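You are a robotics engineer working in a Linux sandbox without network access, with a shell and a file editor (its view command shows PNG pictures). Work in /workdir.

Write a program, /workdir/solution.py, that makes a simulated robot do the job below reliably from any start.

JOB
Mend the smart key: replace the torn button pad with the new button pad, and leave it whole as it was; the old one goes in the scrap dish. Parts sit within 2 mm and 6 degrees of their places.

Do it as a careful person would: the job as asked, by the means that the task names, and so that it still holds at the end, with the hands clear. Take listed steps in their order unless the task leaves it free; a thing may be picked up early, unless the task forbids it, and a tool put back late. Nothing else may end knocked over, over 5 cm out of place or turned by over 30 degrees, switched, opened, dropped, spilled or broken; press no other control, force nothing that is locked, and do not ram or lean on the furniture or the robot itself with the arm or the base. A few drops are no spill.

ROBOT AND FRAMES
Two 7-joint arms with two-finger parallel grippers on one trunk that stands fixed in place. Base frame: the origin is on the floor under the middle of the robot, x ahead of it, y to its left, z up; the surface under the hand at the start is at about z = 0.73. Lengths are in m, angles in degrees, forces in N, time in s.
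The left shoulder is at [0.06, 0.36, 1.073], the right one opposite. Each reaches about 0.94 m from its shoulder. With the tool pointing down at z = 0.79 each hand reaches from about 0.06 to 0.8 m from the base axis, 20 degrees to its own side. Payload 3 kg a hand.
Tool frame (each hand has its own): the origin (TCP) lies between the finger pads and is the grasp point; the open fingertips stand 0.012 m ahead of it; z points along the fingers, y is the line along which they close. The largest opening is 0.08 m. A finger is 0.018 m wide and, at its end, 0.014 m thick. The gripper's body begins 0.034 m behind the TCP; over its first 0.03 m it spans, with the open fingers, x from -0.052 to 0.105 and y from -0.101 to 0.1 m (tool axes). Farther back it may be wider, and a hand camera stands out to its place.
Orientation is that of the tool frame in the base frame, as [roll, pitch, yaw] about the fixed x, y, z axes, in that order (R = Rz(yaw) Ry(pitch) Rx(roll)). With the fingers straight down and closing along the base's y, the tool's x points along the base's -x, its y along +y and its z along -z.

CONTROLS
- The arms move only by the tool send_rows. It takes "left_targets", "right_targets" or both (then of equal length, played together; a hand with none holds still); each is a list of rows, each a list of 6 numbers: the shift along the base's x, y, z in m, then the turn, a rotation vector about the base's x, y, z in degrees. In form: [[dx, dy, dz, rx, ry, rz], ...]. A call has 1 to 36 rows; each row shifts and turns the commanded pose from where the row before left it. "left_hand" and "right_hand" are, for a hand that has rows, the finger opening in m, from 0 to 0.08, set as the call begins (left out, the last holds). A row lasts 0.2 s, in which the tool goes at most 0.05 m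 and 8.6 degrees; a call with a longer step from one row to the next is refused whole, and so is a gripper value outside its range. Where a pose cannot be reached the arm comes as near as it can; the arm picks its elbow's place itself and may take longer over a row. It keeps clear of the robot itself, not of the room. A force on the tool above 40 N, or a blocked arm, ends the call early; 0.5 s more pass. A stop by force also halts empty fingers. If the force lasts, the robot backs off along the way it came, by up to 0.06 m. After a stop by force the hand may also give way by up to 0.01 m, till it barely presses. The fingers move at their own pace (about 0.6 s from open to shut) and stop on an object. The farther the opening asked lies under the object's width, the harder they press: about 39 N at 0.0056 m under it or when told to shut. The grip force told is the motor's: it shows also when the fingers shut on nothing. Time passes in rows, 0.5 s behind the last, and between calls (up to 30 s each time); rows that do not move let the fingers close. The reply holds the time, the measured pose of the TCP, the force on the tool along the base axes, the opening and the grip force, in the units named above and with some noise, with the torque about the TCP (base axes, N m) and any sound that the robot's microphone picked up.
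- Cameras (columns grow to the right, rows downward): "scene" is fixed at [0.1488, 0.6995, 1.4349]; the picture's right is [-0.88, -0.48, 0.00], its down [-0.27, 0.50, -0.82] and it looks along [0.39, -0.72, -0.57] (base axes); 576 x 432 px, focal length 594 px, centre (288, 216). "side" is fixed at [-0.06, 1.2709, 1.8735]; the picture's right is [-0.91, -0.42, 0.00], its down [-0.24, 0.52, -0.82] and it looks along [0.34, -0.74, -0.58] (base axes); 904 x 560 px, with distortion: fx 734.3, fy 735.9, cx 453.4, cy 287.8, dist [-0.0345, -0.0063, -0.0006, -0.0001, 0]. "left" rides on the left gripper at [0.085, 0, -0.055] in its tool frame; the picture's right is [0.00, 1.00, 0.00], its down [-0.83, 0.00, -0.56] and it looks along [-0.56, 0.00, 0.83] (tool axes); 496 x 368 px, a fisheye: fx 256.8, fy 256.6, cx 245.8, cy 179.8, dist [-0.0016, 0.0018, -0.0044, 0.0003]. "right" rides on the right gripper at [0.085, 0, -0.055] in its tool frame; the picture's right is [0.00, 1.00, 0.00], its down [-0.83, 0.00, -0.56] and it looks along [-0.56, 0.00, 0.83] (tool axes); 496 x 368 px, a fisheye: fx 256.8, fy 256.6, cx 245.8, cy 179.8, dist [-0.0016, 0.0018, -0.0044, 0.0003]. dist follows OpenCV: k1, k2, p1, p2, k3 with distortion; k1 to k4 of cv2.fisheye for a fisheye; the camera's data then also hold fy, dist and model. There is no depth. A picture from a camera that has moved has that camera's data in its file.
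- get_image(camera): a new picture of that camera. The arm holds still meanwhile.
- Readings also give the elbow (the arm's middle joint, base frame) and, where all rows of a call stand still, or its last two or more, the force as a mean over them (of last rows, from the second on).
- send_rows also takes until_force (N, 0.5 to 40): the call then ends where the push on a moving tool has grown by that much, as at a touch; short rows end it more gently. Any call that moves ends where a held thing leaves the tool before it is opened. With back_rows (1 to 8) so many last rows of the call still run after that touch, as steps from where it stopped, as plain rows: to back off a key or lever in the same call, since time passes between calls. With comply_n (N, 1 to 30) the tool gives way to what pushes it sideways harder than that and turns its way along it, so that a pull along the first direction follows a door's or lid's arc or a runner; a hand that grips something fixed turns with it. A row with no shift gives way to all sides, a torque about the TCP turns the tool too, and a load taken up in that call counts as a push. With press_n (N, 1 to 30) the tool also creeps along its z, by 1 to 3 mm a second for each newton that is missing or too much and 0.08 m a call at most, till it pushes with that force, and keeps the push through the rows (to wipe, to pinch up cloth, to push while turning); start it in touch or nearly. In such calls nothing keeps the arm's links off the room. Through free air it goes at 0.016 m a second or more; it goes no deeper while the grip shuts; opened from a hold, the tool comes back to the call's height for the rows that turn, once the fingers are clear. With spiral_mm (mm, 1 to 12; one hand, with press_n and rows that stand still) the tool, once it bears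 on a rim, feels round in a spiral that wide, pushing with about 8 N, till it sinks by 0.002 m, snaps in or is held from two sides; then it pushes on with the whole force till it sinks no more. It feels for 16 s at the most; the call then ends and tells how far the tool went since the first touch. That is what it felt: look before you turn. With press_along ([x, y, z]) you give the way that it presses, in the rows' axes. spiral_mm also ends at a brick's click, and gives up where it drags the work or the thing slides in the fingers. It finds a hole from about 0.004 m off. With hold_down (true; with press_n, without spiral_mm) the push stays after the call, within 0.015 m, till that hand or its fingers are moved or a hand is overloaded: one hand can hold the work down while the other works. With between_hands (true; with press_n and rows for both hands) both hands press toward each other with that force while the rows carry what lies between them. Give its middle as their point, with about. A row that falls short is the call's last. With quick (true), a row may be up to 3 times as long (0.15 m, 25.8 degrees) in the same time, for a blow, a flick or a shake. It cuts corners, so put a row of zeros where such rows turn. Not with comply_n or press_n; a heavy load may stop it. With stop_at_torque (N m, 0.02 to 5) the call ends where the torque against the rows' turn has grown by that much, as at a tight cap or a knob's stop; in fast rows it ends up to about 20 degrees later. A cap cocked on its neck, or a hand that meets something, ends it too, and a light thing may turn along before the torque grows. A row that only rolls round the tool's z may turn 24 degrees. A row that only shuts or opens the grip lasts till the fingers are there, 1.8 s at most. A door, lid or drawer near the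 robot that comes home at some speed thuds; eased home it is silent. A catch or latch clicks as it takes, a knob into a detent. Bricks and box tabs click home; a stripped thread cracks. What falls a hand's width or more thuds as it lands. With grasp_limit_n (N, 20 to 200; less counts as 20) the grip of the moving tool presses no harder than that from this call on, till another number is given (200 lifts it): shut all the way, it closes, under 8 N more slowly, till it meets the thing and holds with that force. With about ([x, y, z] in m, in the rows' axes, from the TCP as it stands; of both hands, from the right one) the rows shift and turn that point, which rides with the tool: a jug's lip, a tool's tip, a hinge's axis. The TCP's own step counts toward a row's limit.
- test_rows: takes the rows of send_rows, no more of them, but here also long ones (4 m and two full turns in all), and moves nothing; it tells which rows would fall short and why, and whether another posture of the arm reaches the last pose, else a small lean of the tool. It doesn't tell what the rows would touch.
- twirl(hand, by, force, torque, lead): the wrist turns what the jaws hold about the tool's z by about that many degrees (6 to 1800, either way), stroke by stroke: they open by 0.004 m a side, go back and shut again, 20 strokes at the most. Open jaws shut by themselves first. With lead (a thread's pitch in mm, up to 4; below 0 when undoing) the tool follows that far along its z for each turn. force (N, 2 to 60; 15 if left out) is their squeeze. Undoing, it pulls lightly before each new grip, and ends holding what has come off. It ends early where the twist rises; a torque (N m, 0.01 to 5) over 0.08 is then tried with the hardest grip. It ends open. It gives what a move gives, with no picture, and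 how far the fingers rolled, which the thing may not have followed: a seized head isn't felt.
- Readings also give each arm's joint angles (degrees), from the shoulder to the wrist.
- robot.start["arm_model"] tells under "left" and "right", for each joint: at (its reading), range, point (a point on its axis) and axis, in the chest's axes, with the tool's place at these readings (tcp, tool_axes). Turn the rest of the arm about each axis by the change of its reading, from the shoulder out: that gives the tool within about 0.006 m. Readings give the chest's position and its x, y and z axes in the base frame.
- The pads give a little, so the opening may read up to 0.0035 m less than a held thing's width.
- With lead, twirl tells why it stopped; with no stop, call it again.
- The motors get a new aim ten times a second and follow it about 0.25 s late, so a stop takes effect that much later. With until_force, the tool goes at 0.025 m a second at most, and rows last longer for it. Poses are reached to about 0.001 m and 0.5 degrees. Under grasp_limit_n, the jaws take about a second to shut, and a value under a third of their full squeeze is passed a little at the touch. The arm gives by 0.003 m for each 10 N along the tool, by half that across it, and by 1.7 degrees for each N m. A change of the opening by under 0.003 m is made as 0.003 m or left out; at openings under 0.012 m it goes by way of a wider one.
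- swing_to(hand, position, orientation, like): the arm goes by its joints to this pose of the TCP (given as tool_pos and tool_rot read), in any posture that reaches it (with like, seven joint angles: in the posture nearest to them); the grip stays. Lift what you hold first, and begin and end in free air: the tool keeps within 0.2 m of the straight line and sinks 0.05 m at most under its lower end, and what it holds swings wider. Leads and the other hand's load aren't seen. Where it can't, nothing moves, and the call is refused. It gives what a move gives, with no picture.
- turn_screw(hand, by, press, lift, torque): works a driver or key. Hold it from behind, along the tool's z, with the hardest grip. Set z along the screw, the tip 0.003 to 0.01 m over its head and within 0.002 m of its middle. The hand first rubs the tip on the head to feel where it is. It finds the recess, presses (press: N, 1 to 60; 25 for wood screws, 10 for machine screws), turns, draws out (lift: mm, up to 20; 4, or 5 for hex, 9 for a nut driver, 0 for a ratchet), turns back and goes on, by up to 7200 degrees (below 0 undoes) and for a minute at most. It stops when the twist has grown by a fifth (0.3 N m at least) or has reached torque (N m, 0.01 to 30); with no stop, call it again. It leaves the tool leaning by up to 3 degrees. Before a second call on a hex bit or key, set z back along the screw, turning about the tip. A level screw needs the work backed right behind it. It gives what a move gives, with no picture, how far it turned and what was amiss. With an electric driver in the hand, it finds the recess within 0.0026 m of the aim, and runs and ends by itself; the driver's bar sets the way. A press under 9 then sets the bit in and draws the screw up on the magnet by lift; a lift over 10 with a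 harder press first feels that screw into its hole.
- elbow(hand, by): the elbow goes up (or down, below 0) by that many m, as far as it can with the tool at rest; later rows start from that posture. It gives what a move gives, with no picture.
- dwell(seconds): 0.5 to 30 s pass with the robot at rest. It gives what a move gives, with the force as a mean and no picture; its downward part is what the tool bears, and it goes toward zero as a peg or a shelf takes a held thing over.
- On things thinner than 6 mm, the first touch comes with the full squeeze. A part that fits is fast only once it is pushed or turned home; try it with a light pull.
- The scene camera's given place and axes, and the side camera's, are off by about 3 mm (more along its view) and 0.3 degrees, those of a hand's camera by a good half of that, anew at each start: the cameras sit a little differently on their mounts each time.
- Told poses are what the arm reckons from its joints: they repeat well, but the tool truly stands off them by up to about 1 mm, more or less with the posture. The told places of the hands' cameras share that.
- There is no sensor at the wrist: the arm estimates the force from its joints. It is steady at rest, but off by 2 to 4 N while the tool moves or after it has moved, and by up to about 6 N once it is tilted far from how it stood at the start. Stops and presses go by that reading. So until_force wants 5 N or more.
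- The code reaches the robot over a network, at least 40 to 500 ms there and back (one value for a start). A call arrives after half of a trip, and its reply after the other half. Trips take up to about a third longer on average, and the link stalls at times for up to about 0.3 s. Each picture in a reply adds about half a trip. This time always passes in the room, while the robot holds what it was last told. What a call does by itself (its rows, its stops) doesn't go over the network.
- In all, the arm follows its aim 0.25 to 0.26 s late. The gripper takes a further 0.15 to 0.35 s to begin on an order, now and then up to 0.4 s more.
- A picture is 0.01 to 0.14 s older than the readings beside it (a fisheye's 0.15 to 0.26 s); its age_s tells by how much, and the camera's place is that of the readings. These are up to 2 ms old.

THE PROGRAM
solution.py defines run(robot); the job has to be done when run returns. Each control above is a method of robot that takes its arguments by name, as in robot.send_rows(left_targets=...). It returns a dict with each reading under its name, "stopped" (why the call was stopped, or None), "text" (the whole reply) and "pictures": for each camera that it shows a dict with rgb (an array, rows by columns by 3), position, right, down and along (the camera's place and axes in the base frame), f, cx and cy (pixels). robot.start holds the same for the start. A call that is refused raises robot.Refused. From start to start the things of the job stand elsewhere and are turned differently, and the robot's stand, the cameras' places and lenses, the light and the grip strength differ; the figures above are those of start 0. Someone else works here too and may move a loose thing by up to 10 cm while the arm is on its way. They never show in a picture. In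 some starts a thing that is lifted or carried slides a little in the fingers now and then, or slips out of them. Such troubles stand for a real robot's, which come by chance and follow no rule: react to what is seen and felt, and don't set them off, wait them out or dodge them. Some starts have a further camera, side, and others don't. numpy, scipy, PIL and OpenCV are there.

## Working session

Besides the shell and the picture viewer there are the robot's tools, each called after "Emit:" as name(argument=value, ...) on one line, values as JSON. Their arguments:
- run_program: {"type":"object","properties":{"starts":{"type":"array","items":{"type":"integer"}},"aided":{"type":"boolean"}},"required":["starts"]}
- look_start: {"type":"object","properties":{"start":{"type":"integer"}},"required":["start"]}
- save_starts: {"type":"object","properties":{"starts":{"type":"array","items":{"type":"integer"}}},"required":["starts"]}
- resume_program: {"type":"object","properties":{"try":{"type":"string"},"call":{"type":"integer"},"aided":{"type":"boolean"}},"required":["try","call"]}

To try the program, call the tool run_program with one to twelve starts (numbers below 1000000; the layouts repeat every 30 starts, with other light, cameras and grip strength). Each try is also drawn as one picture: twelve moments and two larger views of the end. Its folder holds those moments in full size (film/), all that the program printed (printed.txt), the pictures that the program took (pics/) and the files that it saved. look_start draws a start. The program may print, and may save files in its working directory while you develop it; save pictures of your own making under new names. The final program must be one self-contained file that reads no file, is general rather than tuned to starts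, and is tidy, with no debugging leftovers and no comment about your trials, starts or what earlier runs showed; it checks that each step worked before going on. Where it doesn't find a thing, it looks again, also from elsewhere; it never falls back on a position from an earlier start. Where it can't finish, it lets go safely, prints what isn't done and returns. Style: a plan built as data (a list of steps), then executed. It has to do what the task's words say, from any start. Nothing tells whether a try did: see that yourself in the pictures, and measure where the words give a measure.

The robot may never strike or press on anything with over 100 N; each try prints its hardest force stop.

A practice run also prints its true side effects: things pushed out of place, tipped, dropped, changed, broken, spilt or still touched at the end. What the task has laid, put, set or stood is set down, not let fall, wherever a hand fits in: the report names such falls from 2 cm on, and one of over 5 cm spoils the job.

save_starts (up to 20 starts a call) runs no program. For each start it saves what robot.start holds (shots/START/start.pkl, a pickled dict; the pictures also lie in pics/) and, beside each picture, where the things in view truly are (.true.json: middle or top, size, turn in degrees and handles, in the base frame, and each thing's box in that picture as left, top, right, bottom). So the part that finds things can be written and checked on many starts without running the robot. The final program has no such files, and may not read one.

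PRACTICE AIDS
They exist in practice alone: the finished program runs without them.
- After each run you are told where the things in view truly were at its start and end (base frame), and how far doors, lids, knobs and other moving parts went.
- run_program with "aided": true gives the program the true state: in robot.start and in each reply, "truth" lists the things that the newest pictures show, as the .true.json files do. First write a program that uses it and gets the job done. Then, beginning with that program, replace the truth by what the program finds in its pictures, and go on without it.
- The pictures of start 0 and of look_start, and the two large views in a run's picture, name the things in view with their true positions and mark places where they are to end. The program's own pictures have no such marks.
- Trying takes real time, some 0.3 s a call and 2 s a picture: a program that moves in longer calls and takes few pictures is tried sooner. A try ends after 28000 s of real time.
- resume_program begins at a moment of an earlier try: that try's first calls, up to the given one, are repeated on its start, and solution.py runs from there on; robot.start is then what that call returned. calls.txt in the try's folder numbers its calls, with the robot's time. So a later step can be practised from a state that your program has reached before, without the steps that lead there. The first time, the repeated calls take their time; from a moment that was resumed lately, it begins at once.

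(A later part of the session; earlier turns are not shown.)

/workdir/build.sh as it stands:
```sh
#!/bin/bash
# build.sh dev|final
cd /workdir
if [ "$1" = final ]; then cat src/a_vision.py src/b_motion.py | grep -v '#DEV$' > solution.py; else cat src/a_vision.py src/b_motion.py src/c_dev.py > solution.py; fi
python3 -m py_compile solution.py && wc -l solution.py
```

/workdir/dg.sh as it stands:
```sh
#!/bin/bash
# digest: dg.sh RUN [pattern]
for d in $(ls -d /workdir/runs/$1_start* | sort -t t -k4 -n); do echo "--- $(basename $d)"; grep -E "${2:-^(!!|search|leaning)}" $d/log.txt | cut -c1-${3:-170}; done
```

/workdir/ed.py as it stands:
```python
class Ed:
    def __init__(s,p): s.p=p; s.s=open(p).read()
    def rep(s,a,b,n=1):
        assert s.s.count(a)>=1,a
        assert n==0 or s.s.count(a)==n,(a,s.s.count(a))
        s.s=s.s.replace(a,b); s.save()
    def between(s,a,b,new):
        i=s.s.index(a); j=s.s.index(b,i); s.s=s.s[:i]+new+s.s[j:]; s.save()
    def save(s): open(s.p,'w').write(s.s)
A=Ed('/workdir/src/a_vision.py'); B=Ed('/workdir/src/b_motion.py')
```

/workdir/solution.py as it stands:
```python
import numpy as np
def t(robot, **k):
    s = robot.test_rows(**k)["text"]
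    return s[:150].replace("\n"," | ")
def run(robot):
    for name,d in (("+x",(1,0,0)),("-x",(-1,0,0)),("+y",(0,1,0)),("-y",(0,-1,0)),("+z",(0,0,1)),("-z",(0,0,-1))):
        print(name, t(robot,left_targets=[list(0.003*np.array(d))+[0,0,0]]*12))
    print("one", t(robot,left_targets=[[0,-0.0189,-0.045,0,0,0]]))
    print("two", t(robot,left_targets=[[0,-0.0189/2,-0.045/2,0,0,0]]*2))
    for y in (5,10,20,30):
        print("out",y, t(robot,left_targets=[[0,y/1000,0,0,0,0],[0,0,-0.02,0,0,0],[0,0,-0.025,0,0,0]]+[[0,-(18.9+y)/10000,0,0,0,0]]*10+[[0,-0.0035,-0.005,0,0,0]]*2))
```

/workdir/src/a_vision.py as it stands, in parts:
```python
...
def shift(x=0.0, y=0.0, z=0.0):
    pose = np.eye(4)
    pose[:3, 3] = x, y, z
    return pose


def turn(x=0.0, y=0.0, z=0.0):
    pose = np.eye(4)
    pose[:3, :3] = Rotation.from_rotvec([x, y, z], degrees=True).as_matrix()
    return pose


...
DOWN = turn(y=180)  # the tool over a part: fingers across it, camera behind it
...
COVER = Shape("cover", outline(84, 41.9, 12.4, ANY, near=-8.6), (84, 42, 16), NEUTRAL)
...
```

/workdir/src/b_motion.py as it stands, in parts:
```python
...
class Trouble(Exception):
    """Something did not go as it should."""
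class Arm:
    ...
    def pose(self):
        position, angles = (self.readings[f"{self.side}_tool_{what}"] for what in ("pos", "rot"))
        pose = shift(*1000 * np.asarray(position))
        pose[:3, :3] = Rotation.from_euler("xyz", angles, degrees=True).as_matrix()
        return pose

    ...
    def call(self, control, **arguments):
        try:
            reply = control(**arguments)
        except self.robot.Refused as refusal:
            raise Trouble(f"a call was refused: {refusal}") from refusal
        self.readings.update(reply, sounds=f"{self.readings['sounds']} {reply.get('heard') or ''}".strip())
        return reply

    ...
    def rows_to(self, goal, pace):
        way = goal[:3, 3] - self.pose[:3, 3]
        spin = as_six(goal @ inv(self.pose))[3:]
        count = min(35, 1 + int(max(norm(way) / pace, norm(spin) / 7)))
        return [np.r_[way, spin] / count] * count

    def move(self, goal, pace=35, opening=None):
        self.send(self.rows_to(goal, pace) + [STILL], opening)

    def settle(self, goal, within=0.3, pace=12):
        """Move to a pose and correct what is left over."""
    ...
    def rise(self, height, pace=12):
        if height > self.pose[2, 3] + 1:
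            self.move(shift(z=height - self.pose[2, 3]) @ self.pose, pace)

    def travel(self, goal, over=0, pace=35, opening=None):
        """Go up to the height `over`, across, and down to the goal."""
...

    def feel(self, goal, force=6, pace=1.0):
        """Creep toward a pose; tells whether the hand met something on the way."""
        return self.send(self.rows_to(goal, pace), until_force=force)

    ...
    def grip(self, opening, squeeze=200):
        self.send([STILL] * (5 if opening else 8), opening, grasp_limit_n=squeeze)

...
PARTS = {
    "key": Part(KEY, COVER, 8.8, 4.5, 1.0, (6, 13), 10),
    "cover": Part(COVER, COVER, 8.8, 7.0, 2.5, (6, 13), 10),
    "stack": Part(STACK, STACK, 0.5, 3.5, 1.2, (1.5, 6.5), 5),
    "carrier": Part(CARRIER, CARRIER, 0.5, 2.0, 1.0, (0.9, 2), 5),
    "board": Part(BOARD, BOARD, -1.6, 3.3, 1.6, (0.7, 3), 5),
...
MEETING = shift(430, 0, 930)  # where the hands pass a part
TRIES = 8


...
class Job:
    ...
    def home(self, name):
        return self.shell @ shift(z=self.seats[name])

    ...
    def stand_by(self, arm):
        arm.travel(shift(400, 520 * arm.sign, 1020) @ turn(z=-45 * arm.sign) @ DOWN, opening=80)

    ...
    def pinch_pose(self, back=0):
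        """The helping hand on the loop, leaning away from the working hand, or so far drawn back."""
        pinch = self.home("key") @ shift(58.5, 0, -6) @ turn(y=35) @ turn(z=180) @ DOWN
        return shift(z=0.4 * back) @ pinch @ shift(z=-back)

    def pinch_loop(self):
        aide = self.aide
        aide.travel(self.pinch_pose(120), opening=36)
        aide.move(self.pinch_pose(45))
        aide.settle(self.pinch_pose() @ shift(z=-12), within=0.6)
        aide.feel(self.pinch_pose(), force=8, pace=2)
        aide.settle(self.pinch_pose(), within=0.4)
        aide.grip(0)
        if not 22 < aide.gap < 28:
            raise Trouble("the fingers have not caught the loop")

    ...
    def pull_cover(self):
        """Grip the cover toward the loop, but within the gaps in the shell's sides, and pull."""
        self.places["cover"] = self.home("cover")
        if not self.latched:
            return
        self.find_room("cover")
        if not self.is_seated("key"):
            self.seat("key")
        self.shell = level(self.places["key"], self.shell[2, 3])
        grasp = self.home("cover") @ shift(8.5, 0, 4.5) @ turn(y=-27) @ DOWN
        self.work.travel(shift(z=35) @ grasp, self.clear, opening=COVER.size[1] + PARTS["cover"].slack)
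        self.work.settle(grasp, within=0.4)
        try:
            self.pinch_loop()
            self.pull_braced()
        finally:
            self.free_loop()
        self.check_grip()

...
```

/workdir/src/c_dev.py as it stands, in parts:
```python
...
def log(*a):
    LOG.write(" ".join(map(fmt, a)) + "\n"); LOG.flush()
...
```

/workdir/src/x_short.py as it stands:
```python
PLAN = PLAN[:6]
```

Emit:
resume_program(try="044_start71", call=66)

```text
start 71: the program ran to its end; ended at 114 s after 12 calls; force stops 0; side effects: none; picture: runs/046_start71/film.png
truly, at the start (base frame, m): new button pad middle [0.465, -0.032, 0.747], turned -115.0 degrees; smart key cover middle [0.565, -0.01, 0.763], turned -90.0 degrees; scrap top [0.71, -0.002, 0.734], turned -71.0 degrees; polishing cloth middle [0.607, 0.353, 0.755], its own corners [[0.564, 0.328, 0.748], [0.618, 0.255, 0.733], [0.66, 0.351, 0.733], [0.544, 0.466, 0.733]], 22% lying open; pad rest middle [0.465, -0.032, 0.738], turned -115.0 degrees; smart key shell middle [0.565, -0.003, 0.757], turned -90.0 degrees; smart key leaflet middle [0.909, 0.171, 0.863], turned -92.0 degrees; scrap dish middle [0.71, -0.002, 0.74], turned -71.0 degrees
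truly, at the end (base frame, m): new button pad middle [0.465, -0.032, 0.747], turned -115.0 degrees; smart key cover middle [0.565, -0.01, 0.763], turned -90.0 degrees; scrap top [0.71, -0.002, 0.734], turned -71.0 degrees; smart key shell middle [0.565, -0.004, 0.757], turned -90.0 degrees; pad rest middle [0.465, -0.032, 0.738], turned -115.0 degrees; scrap dish middle [0.71, -0.002, 0.74], turned -71.0 degrees; polishing cloth middle [0.607, 0.353, 0.755], its own corners [[0.564, 0.328, 0.748], [0.618, 0.255, 0.733], [0.66, 0.351, 0.733], [0.544, 0.466, 0.733]], 22% lying open; smart key leaflet middle [0.909, 0.171, 0.863], turned -92.0 degrees; open plastic bag middle [0.9, -0.195, 0.789]
+x every row is in reach
-x every row is in reach
+y every row is in reach
-y left hand would fall short: row 1, 2, 3, 4, 5, 6, 7, 8, 9, 10, 11, 12 (row 1: the arm would meet the other arm; short by 0.003 m and 0.0 degrees; anot
+z every row is in reach
-z left hand would fall short: row 2, 3, 4, 5, 6, 7, 8, 9, 10, 11, 12 (row 2: the arm would meet the other arm; short by 0.003 m and 0.0 degrees; another
one left hand would fall short: row 1 (row 1: the arm would meet the other arm; short by 0.049 m and 0.0 degrees; another posture of the arm reaches the l
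two left hand would fall short: row 1, 2 (row 1: the arm would meet the other arm; short by 0.024 m and 0.0 degrees; another posture of the arm reaches th
out 5 left hand would fall short: row 2, 3, 14, 15 (row 2: the arm would meet the other arm; short by 0.007 m and 0.0 degrees; another posture of the arm re
out 10 left hand would fall short: row 3, 14, 15 (row 3: the arm would meet the other arm; short by 0.011 m and 0.0 degrees; another posture of the arm reach
out 20 left hand would fall short: row 6, 7, 8, 9, 10, 11, 12, 13, 14, 15 (row 6: the arm would meet the other arm; short by 0.003 m and 0.0 degrees; another
out 30 left hand would fall short: row 8, 9, 10, 11, 12, 13, 14, 15 (row 8: the arm would meet the other arm; short by 0.005 m and 0.0 degrees; another postu
```

```bash
cd /workdir && ./build.sh final && cat >> solution.py <<'E'


def run(robot):
    job = Job(robot)
    work, aide = job.work, job.aide
    job.shell = shift(564.6, -9.7, 761.8) @ turn(z=90)
    grasp = job.home("cover") @ shift(8.5, 0, 4.5) @ turn(y=-27) @ DOWN
    R = work.readings
    def swing(arm, pose, like):
        try:
            arm.call(robot.swing_to, hand=arm.side, position=list(pose[:3, 3] / 1000),
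                 orientation=list(Rotation.from_matrix(pose[:3, :3]).as_euler("xyz", degrees=True)), like=like)
        except Trouble as t: print(t)
        print(arm.side, like, "->", R[arm.side + "_joint angles"], R[arm.side + "_elbow"], R["time"])
    def margin():
        rows = aide.rows_to(job.pinch_pose(45), 35)
        pts = [job.pinch_pose(45)[:3, 3], job.pinch_pose(12)[:3, 3]]
        rows += [np.r_[(pts[1] - pts[0]) / 5, 0, 0, 0]] * 5 + [np.r_[(job.pinch_pose()[:3, 3] - pts[1]) / 2, 0, 0, 0]] * 2
        n = len(rows)
        rows += [np.r_[0, -3., 0, 0, 0, 0]] * 20
        print("  pinch at row", n, robot.test_rows(left_targets=[list(np.r_[r[:3] / 1000, r[3:]]) for r in rows])["text"][:130])
    aide.move(job.pinch_pose(120))
    margin()
    for rl in (None, [20, 40, 20, 110, 40, 40, -90], [-10, 50, 50, 110, 20, 40, -90]):
        if rl:
            job.stand_by(aide)
            work.rise(950, 35)
            swing(work, work.pose, rl)
            work.move(grasp)
            print("right at grasp", R["right_joint angles"], R["right_elbow"])
            aide.travel(job.pinch_pose(120), opening=36)
            print("left", R["left_joint angles"]); margin()
        for ll in ([30, 20, 0, 120, 60, 40, -110], [0, 30, 30, 120, 40, 40, -90], [-20, 40, 50, 120, 20, 40, -90]):
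            aide.rise(1020, 35)
            swing(aide, aide.pose, ll)
            aide.move(job.pinch_pose(120))
            margin()
E
```

```text
1117 solution.py
```

Emit:
resume_program(try="044_start71", call=66)

```text
start 71: the program ran to its end; ended at 198 s after 54 calls; force stops 0; side effects: none; picture: runs/047_start71/film.png
truly, at the start (base frame, m): new button pad middle [0.465, -0.032, 0.747], turned -115.0 degrees; smart key cover middle [0.565, -0.01, 0.763], turned -90.0 degrees; scrap top [0.71, -0.002, 0.734], turned -71.0 degrees; polishing cloth middle [0.607, 0.353, 0.755], its own corners [[0.564, 0.328, 0.748], [0.618, 0.255, 0.733], [0.66, 0.351, 0.733], [0.544, 0.466, 0.733]], 22% lying open; pad rest middle [0.465, -0.032, 0.738], turned -115.0 degrees; smart key shell middle [0.565, -0.003, 0.757], turned -90.0 degrees; smart key leaflet middle [0.909, 0.171, 0.863], turned -92.0 degrees; scrap dish middle [0.71, -0.002, 0.74], turned -71.0 degrees
truly, at the end (base frame, m): new button pad middle [0.465, -0.032, 0.747], turned -115.0 degrees; smart key cover middle [0.565, -0.01, 0.763], turned -90.0 degrees; scrap top [0.71, -0.002, 0.734], turned -71.0 degrees; smart key shell middle [0.565, -0.004, 0.757], turned -90.0 degrees; pad rest middle [0.465, -0.032, 0.738], turned -115.0 degrees; scrap dish middle [0.71, -0.002, 0.74], turned -71.0 degrees; polishing cloth middle [0.607, 0.353, 0.755], its own corners [[0.564, 0.328, 0.748], [0.618, 0.255, 0.733], [0.66, 0.351, 0.733], [0.544, 0.466, 0.733]], 22% lying open; smart key leaflet middle [0.909, 0.171, 0.863], turned -92.0 degrees; open plastic bag middle [0.9, -0.195, 0.789]
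  pinch at row 10 every row is in reach
left [30, 20, 0, 120, 60, 40, -110] -> [22.9, 2.3, -4.4, 127.9, 46.8, 48.1, -103.5] [0.15, 0.3292, 1.385] 117.6
  pinch at row 10 every row is in reach
left [0, 30, 30, 120, 40, 40, -90] -> [-20.9, 2.8, 39.7, 128.0, 44.7, 47.2, -101.8] [0.1529, 0.3391, 1.3852] 123.2
  pinch at row 10 every row is in reach
left [-20, 40, 50, 120, 20, 40, -90] -> [-48.0, 5.7, 67.6, 128.4, 40.9, 45.0, -99.3] [0.1582, 0.3551, 1.3842] 128.2
  pinch at row 10 every row is in reach
right [20, 40, 20, 110, 40, 40, -90] -> [0.0, 18.9, 33.6, 121.2, 25.3, 31.0, -79.4] [0.227, -0.314, 1.3501] 140.8
right at grasp [4.1, 42.4, 29.9, 118.4, 21.0, 12.2, -85.0] [0.322, -0.3, 1.2579]
left [-38.1, 25.6, 59.1, 132.3, 27.9, 25.8, -98.1]
  pinch at row 10 every row is in reach
left [30, 20, 0, 120, 60, 40, -110] -> [13.6, 2.4, 4.9, 127.6, 46.6, 48.4, -103.0] [0.1509, 0.331, 1.3852] 152.6
  pinch at row 10 every row is in reach
left [0, 30, 30, 120, 40, 40, -90] -> [17.2, 2.0, 1.4, 128.2, 47.2, 47.7, -103.4] [0.149, 0.3301, 1.3861] 157.0
  pinch at row 10 every row is in reach
left [-20, 40, 50, 120, 20, 40, -90] -> [-47.4, 5.1, 66.8, 128.5, 41.8, 45.4, -99.9] [0.1572, 0.3529, 1.3851] 163.2
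  pinch at row 10 every row is in reach
right [-10, 50, 50, 110, 20, 40, -90] -> [-17.0, 24.4, 50.9, 122.3, 8.6, 28.5, -67.9] [0.2492, -0.3509, 1.3391] 173.5
right at grasp [-5.1, 46.4, 36.6, 119.0, -0.5, 11.3, -69.7] [0.338, -0.3352, 1.243]
left [-37.6, 25.1, 58.8, 132.4, 28.2, 25.9, -98.0]
  pinch at row 10 every row is in reach
left [30, 20, 0, 120, 60, 40, -110] -> [13.6, 2.2, 5.1, 128.0, 46.5, 47.7, -102.8] [0.15, 0.3311, 1.3858] 185.2
  pinch at row 10 every row is in reach
left [0, 30, 30, 120, 40, 40, -90] -> [-21.1, 2.7, 39.9, 128.1, 44.7, 47.0, -101.8] [0.1519, 0.3389, 1.3862] 190.8
  pinch at row 10 every row is in reach
left [-20, 40, 50, 120, 20, 40, -90] -> [-48.1, 5.2, 67.5, 128.5, 41.3, 45.1, -99.7] [0.157, 0.3541, 1.3851] 195.8
  pinch at row 10 every row is in reach
```

```bash
cd /workdir && ./build.sh final && cat >> solution.py <<'E'


def run(robot):
    job = Job(robot)
    work, aide = job.work, job.aide
    job.shell = shift(564.6, -9.7, 761.8) @ turn(z=90)
    R = work.readings
    def test(tag, pts, ns):
        rows, at = [], aide.pose[:3, 3]
        for p, n in zip(pts, ns):
            rows += [list(np.r_[(p - at) / n / 1000, 0, 0, 0])] * n; at = p
        print(tag, aide.pose[1:3, 3].round(1), R["left_joint angles"], robot.test_rows(left_targets=rows)["text"][:150].replace("left hand would fall short","SHORT"))
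    P = lambda b: job.pinch_pose(b)[:3, 3]
    test("here", [P(12), P(0)], [5, 2])
    for b in (50, 60, 80, 120):
        aide.move(job.pinch_pose(b))
        test("from %d fine" % b, [P(0)], [34])
        test("from %d coarse" % b, [P(45), P(12), P(0)], [3, 5, 2])
    for k in range(3):
        aide.move(job.pinch_pose(45))
        test("again 45", [P(12), P(0)], [5, 2])
        aide.move(job.pinch_pose(120))
    aide.move(job.pinch_pose(30))
    test("at 30", [P(12), P(0)], [5, 2])
E
```

```text
1117 solution.py
```

Emit:
resume_program(try="044_start71", call=66)

```text
start 71: the program ran to its end; ended at 132 s after 24 calls; force stops 0; side effects: none; picture: runs/048_start71/film.png
truly, at the start (base frame, m): new button pad middle [0.465, -0.032, 0.747], turned -115.0 degrees; smart key cover middle [0.565, -0.01, 0.763], turned -90.0 degrees; scrap top [0.71, -0.002, 0.734], turned -71.0 degrees; polishing cloth middle [0.607, 0.353, 0.755], its own corners [[0.564, 0.328, 0.748], [0.618, 0.255, 0.733], [0.66, 0.351, 0.733], [0.544, 0.466, 0.733]], 22% lying open; pad rest middle [0.465, -0.032, 0.738], turned -115.0 degrees; smart key shell middle [0.565, -0.003, 0.757], turned -90.0 degrees; smart key leaflet middle [0.909, 0.171, 0.863], turned -92.0 degrees; scrap dish middle [0.71, -0.002, 0.74], turned -71.0 degrees
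truly, at the end (base frame, m): new button pad middle [0.465, -0.032, 0.747], turned -115.0 degrees; smart key cover middle [0.565, -0.01, 0.763], turned -90.0 degrees; scrap top [0.71, -0.002, 0.734], turned -71.0 degrees; smart key shell middle [0.565, -0.004, 0.757], turned -90.0 degrees; pad rest middle [0.465, -0.032, 0.738], turned -115.0 degrees; scrap dish middle [0.71, -0.002, 0.74], turned -71.0 degrees; polishing cloth middle [0.607, 0.353, 0.755], its own corners [[0.564, 0.328, 0.748], [0.618, 0.255, 0.733], [0.66, 0.351, 0.733], [0.544, 0.466, 0.733]], 22% lying open; smart key leaflet middle [0.909, 0.171, 0.863], turned -92.0 degrees; open plastic bag middle [0.9, -0.195, 0.789]
here [ 74.7 819.2] [53.4, 32.1, -29.8, 121.6, 82.6, 45.7, -130.1] SHORT: row 1, 2, 3, 4, 5, 6, 7 (row 1: the arm would meet the other arm; short by 0.009 m and 0.0 degrees; another posture of the
from 50 fine [ 77.5 825.5] [53.7, 30.9, -30.2, 122.4, 81.8, 45.1, -129.8] every row is in reach
from 50 coarse [ 77.5 825.5] [53.7, 30.9, -30.2, 122.4, 81.8, 45.1, -129.8] SHORT: row 4, 5, 6, 7, 8, 9, 10 (row 4: the arm would meet the other arm; short by 0.009 m and 0.0 degrees; another posture of th
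from 60 fine [ 83.1 837.5] [53.7, 29.2, -31.0, 123.0, 79.1, 46.0, -128.3] every row is in reach
from 60 coarse [ 83.1 837.5] [53.7, 29.2, -31.0, 123.0, 79.1, 46.0, -128.3] every row is in reach
from 80 fine [ 95.3 861.9] [53.9, 25.2, -32.6, 125.0, 75.4, 46.2, -126.2] every row is in reach
from 80 coarse [ 95.3 861.9] [53.9, 25.2, -32.6, 125.0, 75.4, 46.2, -126.2] every row is in reach
from 120 fine [117.2 910.7] [54.2, 17.3, -35.6, 127.8, 67.0, 47.0, -121.3] every row is in reach
from 120 coarse [117.2 910.7] [54.2, 17.3, -35.6, 127.8, 67.0, 47.0, -121.3] every row is in reach
again 45 [ 74.3 820. ] [55.3, 32.5, -31.7, 121.6, 82.9, 46.4, -129.9] SHORT: row 1, 2, 3, 4, 5, 6, 7 (row 1: the arm would meet the other arm; short by 0.009 m and 0.0 degrees; another posture of the
again 45 [ 73.6 819.5] [-11.0, 34.2, 37.8, 125.8, 43.1, 18.4, -110.8] every row is in reach
again 45 [ 74.7 819.4] [-11.7, 34.5, 38.2, 125.7, 42.6, 18.4, -110.5] every row is in reach
at 30 [ 65.8 801.3] [-20.0, 42.9, 45.9, 126.4, 23.2, 11.7, -98.0] every row is in reach
```

```bash
cd /workdir && python3 - <<'E'
exec(open('/workdir/ed.py').read())
B.rep('''        aide.move(self.pinch_pose(45))
        aide.settle(self.pinch_pose() @ shift(z=-12), within=0.6)
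''','''        aide.settle(self.pinch_pose() @ shift(z=-12), within=0.6)
''')
B.rep('''        aide.grip(0)
        if not 22''','''        aide.grip(0)
        log("joints", aide.readings["left_joint angles"], aide.readings["right_joint angles"])  #DEV
        if not 22''')
E
cat src/x_short.py; ./build.sh dev; cat src/x_short.py >> solution.py
cat >> solution.py <<'E'
del PLAN[5:]
E
```

```text
PLAN = PLAN[:6]
1190 solution.py
```

Emit:
run_program(starts=[62,63,67,71,73,74], aided=true)

```text
start 62: the program ran to its end; ended at 95 s after 52 calls; force stops 0; side effects: sk cover is still touched; picture: runs/049_start62/film.png
truly, at the start (base frame, m): new button pad middle [0.496, -0.033, 0.747], turned -103.0 degrees; smart key cover middle [0.615, -0.01, 0.763], turned -90.0 degrees; scrap top [0.72, -0.034, 0.734], turned -105.0 degrees; smart key shell middle [0.615, -0.003, 0.757], turned -90.0 degrees; pad rest middle [0.496, -0.033, 0.738], turned -103.0 degrees; polishing cloth middle [0.657, 0.353, 0.755], its own corners [[0.614, 0.328, 0.748], [0.668, 0.255, 0.733], [0.71, 0.352, 0.733], [0.594, 0.466, 0.733]], 22% lying open; scrap dish middle [0.72, -0.034, 0.74], turned -105.0 degrees; smart key leaflet middle [0.952, 0.133, 0.863], turned -89.0 degrees; open plastic bag middle [0.95, -0.195, 0.789]
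truly, at the end (base frame, m): new button pad middle [0.496, -0.033, 0.747], turned -103.0 degrees; cell carrier middle [0.615, -0.009, 0.763], turned -90.0 degrees; smart key cover middle [0.615, -0.011, 0.774], turned -90.0 degrees; scrap top [0.72, -0.034, 0.734], turned -105.0 degrees; smart key shell middle [0.615, -0.003, 0.757], turned -91.0 degrees; scrap dish middle [0.72, -0.034, 0.74], turned -105.0 degrees; pad rest middle [0.496, -0.033, 0.738], turned -103.0 degrees; care kit case middle [0.6, 0.645, 0.744], turned -90.0 degrees; smart key leaflet middle [0.952, 0.133, 0.863], turned -89.0 degrees; polishing cloth middle [0.657, 0.353, 0.755], its own corners [[0.614, 0.328, 0.748], [0.668, 0.255, 0.733], [0.71, 0.352, 0.733], [0.594, 0.466, 0.733]], 22% lying open; open plastic bag middle [0.95, -0.195, 0.789]
The key is mended.

start 63: the program ran to its end; ended at 446 s after 235 calls; force stops 1, the hardest at 51 N; side effects: sk cover is still touched; picture: runs/049_start63/film.png
truly, at the start (base frame, m): new button pad middle [0.326, 0.05, 0.747], turned -119.0 degrees; smart key cover middle [0.465, 0.09, 0.763], turned -90.0 degrees; scrap top [0.592, 0.126, 0.734], turned 142.0 degrees; polishing cloth middle [0.507, 0.453, 0.755], its own corners [[0.464, 0.428, 0.748], [0.518, 0.355, 0.733], [0.56, 0.451, 0.733], [0.444, 0.566, 0.733]], 22% lying open; smart key shell middle [0.465, 0.097, 0.757], turned -90.0 degrees; open plastic bag middle [0.8, -0.095, 0.789]; scrap dish middle [0.592, 0.126, 0.74], turned 142.0 degrees; smart key leaflet middle [0.805, 0.279, 0.863], turned -91.0 degrees; small plastic bag middle [0.808, -0.202, 0.744]; small plastic bag middle [0.813, -0.285, 0.744]; pad rest middle [0.326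, 0.05, 0.738], turned -119.0 degrees
truly, at the end (base frame, m): new button pad middle [0.326, 0.05, 0.747], turned -119.0 degrees; cell carrier middle [0.464, 0.091, 0.763], turned -90.0 degrees; smart key cover middle [0.464, 0.089, 0.774], turned -91.0 degrees; scrap top [0.592, 0.126, 0.734], turned 142.0 degrees; smart key shell middle [0.464, 0.097, 0.757], turned -90.0 degrees; scrap dish middle [0.592, 0.126, 0.74], turned 142.0 degrees; pad rest middle [0.326, 0.05, 0.738], turned -119.0 degrees; polishing cloth middle [0.507, 0.453, 0.755], its own corners [[0.464, 0.428, 0.748], [0.518, 0.355, 0.733], [0.56, 0.451, 0.733], [0.444, 0.566, 0.733]], 22% lying open; care kit case middle [0.45, 0.745, 0.744], turned -90.0 degrees; smart key leaflet middle [0.805, 0.279, 0.863], turned -91.0 degrees; open plastic bag middle [0.8, -0.095, 0.789]
pull the cover off: the cover does not come off
pull the cover off: the left hand does not get where it should
pull the cover off: the left hand does not get where it should
pull the cover off: stopped in row 13 (left hand): the arm was blocked (arm near the other arm); the commanded pose is now the measured one
pull the cover off: the left hand does not get where it should
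pull the cover off: stopped in row 4 (left hand): the force on the tool passed its limit at 51 N (the readings are from after the stop); the commanded pose is now the measured one
The key is mended.

start 67: the program ran to its end; ended at 167 s after 91 calls; force stops 0; side effects: sk cover is still touched; picture: runs/049_start67/film.png
truly, at the start (base frame, m): new button pad middle [0.516, 0.013, 0.747], turned -80.0 degrees; smart key cover middle [0.615, 0.04, 0.763], turned -90.0 degrees; scrap top [0.74, 0.022, 0.734], turned -76.0 degrees; smart key shell middle [0.615, 0.047, 0.757], turned -90.0 degrees; pad rest middle [0.516, 0.013, 0.738], turned -80.0 degrees; polishing cloth middle [0.657, 0.403, 0.755], its own corners [[0.614, 0.378, 0.748], [0.668, 0.305, 0.733], [0.71, 0.402, 0.733], [0.594, 0.516, 0.733]], 22% lying open
truly, at the end (base frame, m): new button pad middle [0.516, 0.013, 0.747], turned -80.0 degrees; cell carrier middle [0.615, 0.041, 0.763], turned -89.0 degrees; large coin cell middle [0.615, 0.027, 0.765], turned -89.0 degrees; smart key cover middle [0.614, 0.039, 0.775], turned -90.0 degrees; scrap top [0.74, 0.022, 0.734], turned -76.0 degrees; smart key shell middle [0.615, 0.047, 0.757], turned -89.0 degrees; pad rest middle [0.516, 0.013, 0.738], turned -80.0 degrees; scrap dish middle [0.74, 0.022, 0.74], turned -76.0 degrees; smart key leaflet middle [0.958, 0.148, 0.863], turned -92.0 degrees; polishing cloth middle [0.657, 0.403, 0.755], its own corners [[0.614, 0.378, 0.748], [0.668, 0.305, 0.733], [0.71, 0.402, 0.733], [0.594, 0.516, 0.733]], 22% lying open; care kit case middle [0.6, 0.695, 0.744], turned -90.0 degrees; open plastic bag middle [0.95, -0.145, 0.789]
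pull the cover off: the cover does not come off
The key is mended.

start 71: the program ran to its end; ended at 76 s after 45 calls; force stops 0; side effects: sk cover is still touched; picture: runs/049_start71/film.png
truly, at the start (base frame, m): new button pad middle [0.465, -0.032, 0.747], turned -115.0 degrees; smart key cover middle [0.565, -0.01, 0.763], turned -90.0 degrees; scrap top [0.71, -0.002, 0.734], turned -71.0 degrees; polishing cloth middle [0.607, 0.353, 0.755], its own corners [[0.564, 0.328, 0.748], [0.618, 0.255, 0.733], [0.66, 0.351, 0.733], [0.544, 0.466, 0.733]], 22% lying open; pad rest middle [0.465, -0.032, 0.738], turned -115.0 degrees; smart key shell middle [0.565, -0.003, 0.757], turned -90.0 degrees; smart key leaflet middle [0.909, 0.171, 0.863], turned -92.0 degrees; scrap dish middle [0.71, -0.002, 0.74], turned -71.0 degrees
truly, at the end (base frame, m): new button pad middle [0.465, -0.032, 0.747], turned -115.0 degrees; cell carrier middle [0.564, -0.01, 0.763], turned -90.0 degrees; large coin cell middle [0.564, -0.024, 0.765], turned -90.0 degrees; smart key cover middle [0.565, -0.011, 0.774], turned -90.0 degrees; scrap top [0.71, -0.002, 0.734], turned -71.0 degrees; smart key shell middle [0.564, -0.004, 0.757], turned -90.0 degrees; pad rest middle [0.465, -0.032, 0.738], turned -115.0 degrees; scrap dish middle [0.71, -0.002, 0.74], turned -71.0 degrees; care kit case middle [0.55, 0.645, 0.744], turned -90.0 degrees; polishing cloth middle [0.607, 0.353, 0.755], its own corners [[0.564, 0.328, 0.748], [0.618, 0.255, 0.733], [0.66, 0.351, 0.733], [0.544, 0.466, 0.733]], 22% lying open; smart key leaflet middle [0.909, 0.171, 0.863], turned -92.0 degrees; open plastic bag middle [0.9, -0.195, 0.789]
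The key is mended.

start 73: the program ran to its end; ended at 77 s after 47 calls; force stops 0; side effects: sk cover is still touched; picture: runs/049_start73/film.png
truly, at the start (base frame, m): new button pad middle [0.54, -0.095, 0.747], turned -54.0 degrees; smart key cover middle [0.615, -0.06, 0.763], turned -90.0 degrees; scrap top [0.713, -0.057, 0.734], turned -73.0 degrees; pad rest middle [0.54, -0.095, 0.738], turned -54.0 degrees; smart key shell middle [0.615, -0.053, 0.757], turned -90.0 degrees; polishing cloth middle [0.657, 0.303, 0.755], its own corners [[0.614, 0.278, 0.748], [0.668, 0.205, 0.733], [0.71, 0.302, 0.733], [0.594, 0.416, 0.733]], 22% lying open; scrap dish middle [0.713, -0.057, 0.74], turned -73.0 degrees; smart key leaflet middle [0.953, 0.086, 0.863], turned -90.0 degrees
truly, at the end (base frame, m): new button pad middle [0.54, -0.095, 0.747], turned -54.0 degrees; cell carrier middle [0.614, -0.06, 0.763], turned -90.0 degrees; large coin cell middle [0.614, -0.074, 0.765], turned -90.0 degrees; smart key cover middle [0.615, -0.061, 0.774], turned -90.0 degrees; scrap top [0.713, -0.057, 0.734], turned -73.0 degrees; smart key shell middle [0.614, -0.054, 0.757], turned -90.0 degrees; pad rest middle [0.54, -0.095, 0.738], turned -54.0 degrees; scrap dish middle [0.713, -0.057, 0.74], turned -73.0 degrees; care kit case middle [0.6, 0.595, 0.744], turned -90.0 degrees; smart key leaflet middle [0.953, 0.086, 0.863], turned -90.0 degrees; polishing cloth middle [0.657, 0.303, 0.755], its own corners [[0.614, 0.278, 0.748], [0.668, 0.205, 0.733], [0.71, 0.302, 0.733], [0.594, 0.416, 0.733]], 22% lying open; open plastic bag middle [0.95, -0.245, 0.789]
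The key is mended.

start 74: the program ran to its end; ended at 81 s after 50 calls; force stops 0; side effects: sk cover is still touched; picture: runs/049_start74/film.png
truly, at the start (base frame, m): new button pad middle [0.362, -0.079, 0.747], turned -89.0 degrees; smart key cover middle [0.465, -0.06, 0.763], turned -90.0 degrees; scrap top [0.575, -0.086, 0.734], turned -87.0 degrees; open plastic bag middle [0.8, -0.245, 0.789]; smart key leaflet middle [0.808, 0.07, 0.863], turned -92.0 degrees; polishing cloth middle [0.507, 0.303, 0.755], its own corners [[0.464, 0.278, 0.748], [0.518, 0.205, 0.733], [0.56, 0.302, 0.733], [0.444, 0.416, 0.733]], 22% lying open; small plastic bag middle [0.808, -0.352, 0.744]; small plastic bag middle [0.813, -0.435, 0.744]; scrap dish middle [0.575, -0.086, 0.74], turned -87.0 degrees; yellow screwdriver middle [0.795, -0.557, 0.75], turned 92.0 degrees; smart key shell middle [0.465, -0.053, 0.757], turned -90.0 degrees; blue screwdriver middle [0.836, -0.555, 0.749], turned 98.0 degrees; work board middle [0.938, -0.422, 0.736], turned 89.0 degrees; pad rest middle [0.362, -0.079, 0.738], turned -89.0 degrees
truly, at the end (base frame, m): new button pad middle [0.362, -0.079, 0.747], turned -89.0 degrees; cell carrier middle [0.465, -0.06, 0.763], turned -90.0 degrees; large coin cell middle [0.465, -0.074, 0.765], turned -90.0 degrees; smart key cover middle [0.465, -0.06, 0.775], turned -90.0 degrees; scrap top [0.575, -0.086, 0.734], turned -87.0 degrees; smart key shell middle [0.465, -0.053, 0.757], turned -90.0 degrees; pad rest middle [0.362, -0.079, 0.738], turned -89.0 degrees; scrap dish middle [0.575, -0.086, 0.74], turned -87.0 degrees; care kit case middle [0.45, 0.595, 0.744], turned -90.0 degrees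; smart key leaflet middle [0.808, 0.07, 0.863], turned -92.0 degrees; polishing cloth middle [0.507, 0.303, 0.755], its own corners [[0.464, 0.278, 0.748], [0.518, 0.205, 0.733], [0.56, 0.302, 0.733], [0.444, 0.416, 0.733]], 22% lying open; open plastic bag middle [0.8, -0.245, 0.789]
The key is mended.
```

```bash
cd /workdir && ./dg.sh 049 '^(!!|pull|joints|seated)' 150; sed -n '/== pull the cover/,$p' runs/049_start63/log.txt | grep -E "^      #[0-9]+ l|^!!|^joints|^pull" | cut -c1-150 | head -90
```

```text
--- 049_start62
seated key [615.4, -9.4, 770.5, 89.8, -0.1, -0.0]@0.96 [-0.02, -0.13, -0.06, -0.07, -0.03, 0.03]
joints [30.90 42.10 -5.80 107.60 72.80 36.50 -126.30] [-7.50 52.60 38.00 108.50 -11.50 17.90 -62.90]
pull 17.25 [0.8, 0.2, 0.3] [-6.3, 15.4, 6.6] False
--- 049_start63
seated key [464.6, 89.9, 770.3, 89.8, -0.0, -0.1]@0.96 [-0.12, -0.04, 0.16, -0.01, -0.06, 0.02]
joints [50.70 28.20 -27.20 138.80 94.70 43.10 -150.50] [9.20 45.50 33.40 123.00 -16.90 1.70 -41.80]
pull 14.37 [0.6, -2.4, -7.0] [-3.6, 9.4, 13.4] True
!! the cover does not come off
seated key [464.6, 90.8, 770.6, 89.8, -0.0, -0.1]@0.95 [0.82, 0.03, 0.49, -0.01, -0.1, 0.04]
!! the left hand does not get where it should
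seated key [464.7, 90.8, 770.7, 89.9, -0.0, -0.1]@0.94 [0.05, -0.11, 0.55, -0.0, -0.06, 0.04]
!! the left hand does not get where it should
seated key [464.5, 90.6, 770.8, 90.0, 0.1, -0.1]@0.96 [-0.22, 0.13, 0.65, 0.06, -0.12, 0.1]
!! stopped in row 13 (left hand): the arm was blocked (arm near the other arm); the commanded pose is now the measured one
seated key [464.3, 90.7, 770.5, 90.0, 0.0, -0.0]@0.97 [0.13, 0.23, 0.39, 0.05, -0.0, -0.01]
!! the left hand does not get where it should
seated key [464.5, 90.7, 770.5, 89.8, 0.1, -0.2]@0.95 [-0.02, -0.15, 0.35, 0.06, -0.2, -0.12]
joints [139.10 -46.70 -128.20 147.90 2.80 -1.10 -92.80] [-94.50 -45.40 141.50 115.00 92.80 38.10 -111.80]
!! stopped in row 4 (left hand): the force on the tool passed its limit at 51 N (the readings are from after the stop); the commanded pose is now the 
seated key [463.8, 91.2, 770.7, 89.7, -0.0, -0.1]@0.95 [0.53, 0.66, 0.58, -0.03, -0.08, -0.14]
joints [138.00 -47.60 -129.20 148.00 -5.60 -1.60 -86.30] [-95.20 -45.10 142.30 114.80 92.20 37.70 -111.40]
pull 16.67 [0.4, -1.0, -0.2] [-1.7, 15.2, 7.8] False
--- 049_start67
seated key [615.1, 40.4, 770.6, 90.1, 0.1, -0.2]@0.94 [-0.14, 0.11, -0.08, 0.09, -0.24, -0.0]
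joints [35.10 41.00 -15.40 110.90 77.10 42.60 -131.40] [-4.00 57.10 39.50 102.40 -19.10 19.70 -55.00]
pull 7.67 [7.5, 2.6, -18.3] [-6.7, 13.6, 11.2] True
!! the cover does not come off
seated key [615.0, 41.0, 770.5, 90.8, 0.4, -0.3]@0.93 [0.68, 0.13, -0.1, 0.4, -0.27, 0.67]
joints [36.00 41.20 -16.40 111.10 78.20 43.10 -131.30] [-15.10 68.30 52.40 99.20 -49.10 28.10 -37.30]
pull 16.67 [-1.2, 1.4, 1.2] [-3.5, 12.3, 6.9] False
--- 049_start71
seated key [564.7, -10.0, 770.7, 89.9, -0.1, 0.1]@0.98 [0.05, -0.11, 0.05, -0.08, 0.06, -0.1]
joints [31.80 37.30 -3.40 116.40 78.40 32.90 -131.50] [-7.40 47.80 38.10 118.80 -7.90 11.30 -64.00]
pull 16.88 [0.0, -0.9, -0.9] [-5.8, 15.1, 8.3] False
--- 049_start73
seated key [614.4, -59.9, 770.0, 90.0, 0.1, 0.0]@0.94 [0.16, 0.14, 0.0, 0.07, 0.03, -0.05]
joints [34.50 44.70 -5.00 103.10 71.90 35.00 -120.90] [-13.60 50.20 38.90 113.80 -9.20 17.10 -68.90]
pull 16.63 [1.3, -1.0, -1.7] [-2.9, 14.1, 7.3] False
--- 049_start74
seated key [464.7, -59.7, 770.0, 90.0, 0.0, -0.3]@0.94 [-0.06, 0.01, -0.02, 0.03, -0.28, -0.04]
joints [49.30 32.40 -9.10 126.20 97.40 30.30 -139.30] [-14.90 39.70 42.30 141.10 -5.00 -1.70 -66.60]
pull 16.24 [0.8, 0.1, 0.2] [-3.3, 16.5, 9.1] False
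      #27 l n10 [465.1, 217.6, 1020.0] F [-0.10 -0.50 0.90] g 36.3/0  
      #28 l n5 [465.2, 217.2, 910.4] F [0.00 -1.00 1.80] g 36.3/0  
      #29 l n14 [465.1, 155.0, 773.6] F [-0.70 1.90 1.00] g 36.3/0  
      #30 l n6 [464.7, 148.5, 764.2] F [0.40 1.60 1.50] g 36.3/0  
      #31 l n2 [464.5, 148.7, 764.3] F [0.90 1.70 1.60] g 36.3/0  
      #32 l n2 [464.7, 148.7, 764.3] F [1.30 1.40 1.10] g 36.3/0  
      #33 l n2 [465.2, 148.4, 764.6] F [0.40 1.60 0.90] g 36.3/0  
      #34 l n2 [464.2, 147.7, 763.5] F [-0.20 1.30 1.50] g 36.3/0  
      #35 l n2 [464.9, 148.6, 763.9] F [-0.80 0.30 1.80] g 36.3/0  
      #36 l n8 [464.9, 148.6, 763.9] F [-0.80 0.30 1.70] g 24.8/24  
joints [50.70 28.20 -27.20 138.80 94.70 43.10 -150.50] [9.20 45.50 33.40 123.00 -16.90 1.70 -41.80]
      #37 l n4 [465.4, 146.7, 763.6] F [-2.50 15.00 9.60] g 25.3/24  
pull 14.37 [0.6, -2.4, -7.0] [-3.6, 9.4, 13.4] True
      #40 l n4 [464.5, 143.7, 766.3] F [-1.00 4.00 5.40] g 25.1/24  
      #41 l n4 [464.7, 143.8, 767.0] F [-1.10 3.80 3.60] g 25.1/24  
      #45 l n5 [464.8, 148.3, 763.6] F [0.00 -3.10 1.10] g 25.1/24  
      #46 l n5 [464.7, 148.4, 763.6] F [0.00 -2.00 1.40] g 36.1/0  
      #47 l n6 [464.3, 175.0, 819.1] F [0.20 -1.90 2.90] g 36.1/0  
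      #48 l n4 [465.7, 216.3, 910.0] F [-0.20 -1.00 1.70] g 36.1/0  
      #49 l n5 [464.7, 216.1, 1020.6] F [0.60 -0.50 3.00] g 36.1/0  
      #50 l n10 [400.6, 520.2, 1020.6] F [0.80 -1.50 1.80] g 80.0/0  
!! the cover does not come off
      #63 l n10 [463.4, 219.2, 1020.4] F [0.20 -0.80 3.10] g 36.1/0  
      #64 l n5 [465.5, 218.0, 910.4] F [0.10 1.10 2.40] g 36.1/0  
      #65 l n14 [463.9, 155.3, 773.5] F [-0.40 0.00 2.70] g 36.1/0  
      #66 l n2 [463.9, 155.3, 773.6] F [-0.20 -0.10 2.80] g 36.1/0  
      #67 l n2 [463.9, 155.3, 773.6] F [-0.30 -0.10 2.80] g 36.1/0  
      #68 l n2 [463.9, 155.2, 773.6] F [-0.20 -0.10 2.80] g 36.1/0  
      #69 l n2 [463.9, 155.2, 773.6] F [-0.20 0.00 2.70] g 36.1/0  
      #70 l n6 [463.9, 155.3, 773.6] F [-0.20 0.00 2.80] g 36.1/0  
      #71 l n2 [463.9, 155.3, 773.6] F [-0.20 0.00 2.70] g 36.1/0  
      #72 l n2 [463.9, 155.3, 773.6] F [-0.30 0.00 2.80] g 36.1/0  
      #73 l n2 [463.9, 155.2, 773.6] F [-0.40 -0.10 2.80] g 36.1/0  
      #74 l n2 [463.9, 155.3, 773.6] F [-0.30 -0.10 2.80] g 36.1/0  
      #75 l n2 [463.9, 155.3, 773.6] F [-0.30 -0.10 2.70] g 36.1/0  
      #76 l n5 [463.9, 155.3, 773.6] F [-0.30 -0.10 2.80] g 36.1/0  
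      #77 l n5 [465.4, 175.1, 819.1] F [0.90 -2.20 2.20] g 36.1/0  
      #78 l n4 [465.2, 217.3, 909.9] F [0.30 0.70 0.70] g 36.1/0  
      #79 l n5 [464.7, 217.9, 1020.2] F [-0.40 0.40 2.40] g 36.1/0  
      #80 l n10 [400.0, 519.7, 1020.4] F [-1.70 -0.10 0.50] g 80.0/0  
!! the left hand does not get where it should
      #95 l n10 [465.3, 218.4, 1020.6] F [-1.50 1.00 0.60] g 36.1/0  
      #96 l n5 [464.6, 217.8, 910.1] F [-0.60 0.30 1.50] g 36.1/0  
      #97 l n14 [464.7, 156.6, 773.7] F [-1.30 0.10 1.60] g 36.1/0  
      #98 l n7 [464.7, 156.5, 773.7] F [-1.30 0.10 1.50] g 36.1/0  
      #99 l n2 [464.7, 156.5, 773.7] F [-1.20 0.20 1.50] g 36.1/0  
      #100 l n2 [464.7, 156.5, 773.7] F [-1.40 0.30 1.50] g 36.1/0  
      #101 l n2 [464.7, 156.5, 773.7] F [-1.30 0.10 1.50] g 36.1/0  
      #102 l n2 [464.7, 156.5, 773.7] F [-1.30 0.10 1.50] g 36.1/0  
      #103 l n2 [464.7, 156.5, 773.7] F [-1.30 0.10 1.40] g 36.1/0  
      #104 l n5 [464.7, 156.5, 773.7] F [-1.30 0.10 1.50] g 36.1/0  
      #105 l n5 [464.6, 175.0, 818.5] F [0.60 1.40 0.90] g 36.1/0  
      #106 l n4 [465.3, 218.4, 910.0] F [-1.20 -0.60 2.50] g 36.1/0  
      #107 l n5 [465.3, 218.3, 1020.4] F [-0.10 0.00 1.30] g 36.1/0  
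      #108 l n10 [399.1, 520.1, 1020.6] F [0.00 -1.70 2.80] g 79.8/0  
!! the left hand does not get where it should
      #122 l n10 [464.0, 218.1, 1020.4] F [1.10 0.60 3.00] g 36.1/0  
      #123 l n5 [464.5, 218.4, 910.5] F [-2.80 1.60 2.10] g 36.1/0  
      #124 l n14 [465.0, 163.3, 791.3] F [0.10 1.10 2.20] g 36.1/0 stopped in row 13 (left hand): the arm was blocked (arm near the other arm); the co
      #125 l n5 [465.0, 163.3, 791.3] F [0.20 0.80 2.20] g 36.1/0  
      #126 l n4 [464.5, 175.2, 818.6] F [1.50 -2.40 1.20] g 36.1/0  
      #127 l n4 [464.6, 217.9, 910.1] F [1.00 -1.60 3.30] g 36.1/0  
      #128 l n5 [464.0, 217.9, 1020.5] F [1.80 -1.60 1.30] g 36.1/0  
      #129 l n10 [401.0, 520.7, 1020.7] F [-0.30 -1.30 1.60] g 79.6/0  
!! stopped in row 13 (left hand): the arm was blocked (arm near the other arm); the commanded pose is now the measured one
      #146 l n10 [464.2, 217.8, 1020.3] F [1.90 -1.60 1.50] g 36.3/0  
      #147 l n5 [463.8, 218.9, 910.4] F [-1.40 -1.90 3.50] g 36.3/0  
      #148 l n14 [464.0, 157.0, 773.7] F [0.20 -0.70 2.10] g 36.3/0  
      #149 l n2 [463.9, 156.6, 773.6] F [0.20 -1.00 2.10] g 36.3/0  
      #150 l n2 [463.9, 156.6, 773.6] F [0.20 -0.90 2.20] g 36.3/0  
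      #151 l n2 [463.9, 156.6, 773.6] F [0.20 -0.90 2.10] g 36.3/0  
      #152 l n2 [463.9, 156.6, 773.6] F [0.20 -0.80 2.10] g 36.3/0  
      #153 l n7 [463.9, 156.6, 773.6] F [0.10 -0.90 2.10] g 36.3/0  
      #154 l n3 [463.9, 156.6, 773.6] F [0.20 -1.00 2.10] g 36.3/0  
      #155 l n2 [463.9, 156.6, 773.6] F [0.20 -0.90 2.20] g 36.3/0  
      #156 l n2 [463.9, 156.6, 773.6] F [0.20 -0.90 2.20] g 36.3/0  
      #157 l n2 [463.9, 156.6, 773.6] F [0.10 -0.80 2.10] g 36.3/0  
      #158 l n2 [463.9, 156.6, 773.6] F [0.30 -0.80 2.20] g 36.3/0  
      #159 l n5 [463.9, 156.6, 773.6] F [0.20 -1.00 2.20] g 36.3/0  
      #160 l n5 [464.6, 174.5, 818.2] F [-0.50 -1.60 2.70] g 36.3/0  
      #161 l n4 [463.6, 218.1, 910.5] F [-0.30 -1.70 1.50] g 36.3/0  
      #162 l n5 [463.5, 219.0, 1020.4] F [0.80 -2.00 2.60] g 36.3/0  
      #163 l n10 [399.6, 518.5, 1020.9] F [0.10 -2.10 0.70] g 80.0/0  
!! the left hand does not get where it should
      #180 l n10 [464.9, 218.3, 1020.7] F [0.50 0.80 1.40] g 35.7/0  
      #181 l n5 [464.5, 218.2, 910.4] F [0.70 -0.30 2.60] g 35.7/0  
      #182 l n14 [464.5, 156.1, 773.6] F [-0.30 -0.50 0.70] g 35.7/0  
      #183 l n6 [464.4, 148.8, 763.9] F [-0.50 0.20 1.30] g 35.7/0  
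      #184 l n2 [465.5, 148.5, 764.1] F [0.00 -0.60 1.00] g 35.7/0  
      #185 l n2 [464.5, 148.9, 764.2] F [-0.30 -0.70 1.50] g 35.7/0  
```

```bash
cd /workdir && python3 - <<'E'
exec(open('/workdir/ed.py').read())
B.rep('''    def feel(self, goal, force=6, pace=1.0):''','''    def take_posture(self, joints):
        """Swing the arm, in free air, into the posture nearest to these joint angles, if it can."""
        position, angles = (self.readings[f"{self.side}_tool_{what}"] for what in ("pos", "rot"))
        with suppress(Trouble):
            self.call(self.robot.swing_to, hand=self.side, position=position, orientation=angles, like=joints)
        log("posture", self.side, self.readings[f"{self.side}_joint angles"])  #DEV

    def feel(self, goal, force=6, pace=1.0):''')
B.rep('''TRIES = 8
''','''PULLING = [-10, 35, 40, 120, 5, 25, -70]  # postures in which the arms leave room for each other
PINCHING = [30, 20, -5, 120, 60, 40, -115]
TRIES = 8
''')
B.rep('''        aide.travel(self.pinch_pose(120), opening=36)
''','''        aide.travel(self.pinch_pose(120), opening=36)
        aide.take_posture(PINCHING)
''')
B.rep('''        self.work.travel(shift(z=35) @ grasp, self.clear, opening=COVER.size[1] + PARTS["cover"].slack)
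''','''        self.work.travel(shift(z=140) @ grasp, opening=COVER.size[1] + PARTS["cover"].slack)
        self.work.take_posture(PULLING)
        self.work.move(shift(z=35) @ grasp)
''')
E
cat > src/x_retry.py <<'E'


_pull_braced = Job.pull_braced
FAKE = [1, 1]
def pull_braced(self):
    if FAKE:
        FAKE.pop()
        raise Trouble("forced retry")
    _pull_braced(self)
Job.pull_braced = pull_braced
del PLAN[6:]
E
./build.sh dev; cat src/x_retry.py >> solution.py
```

```text
1202 solution.py
```

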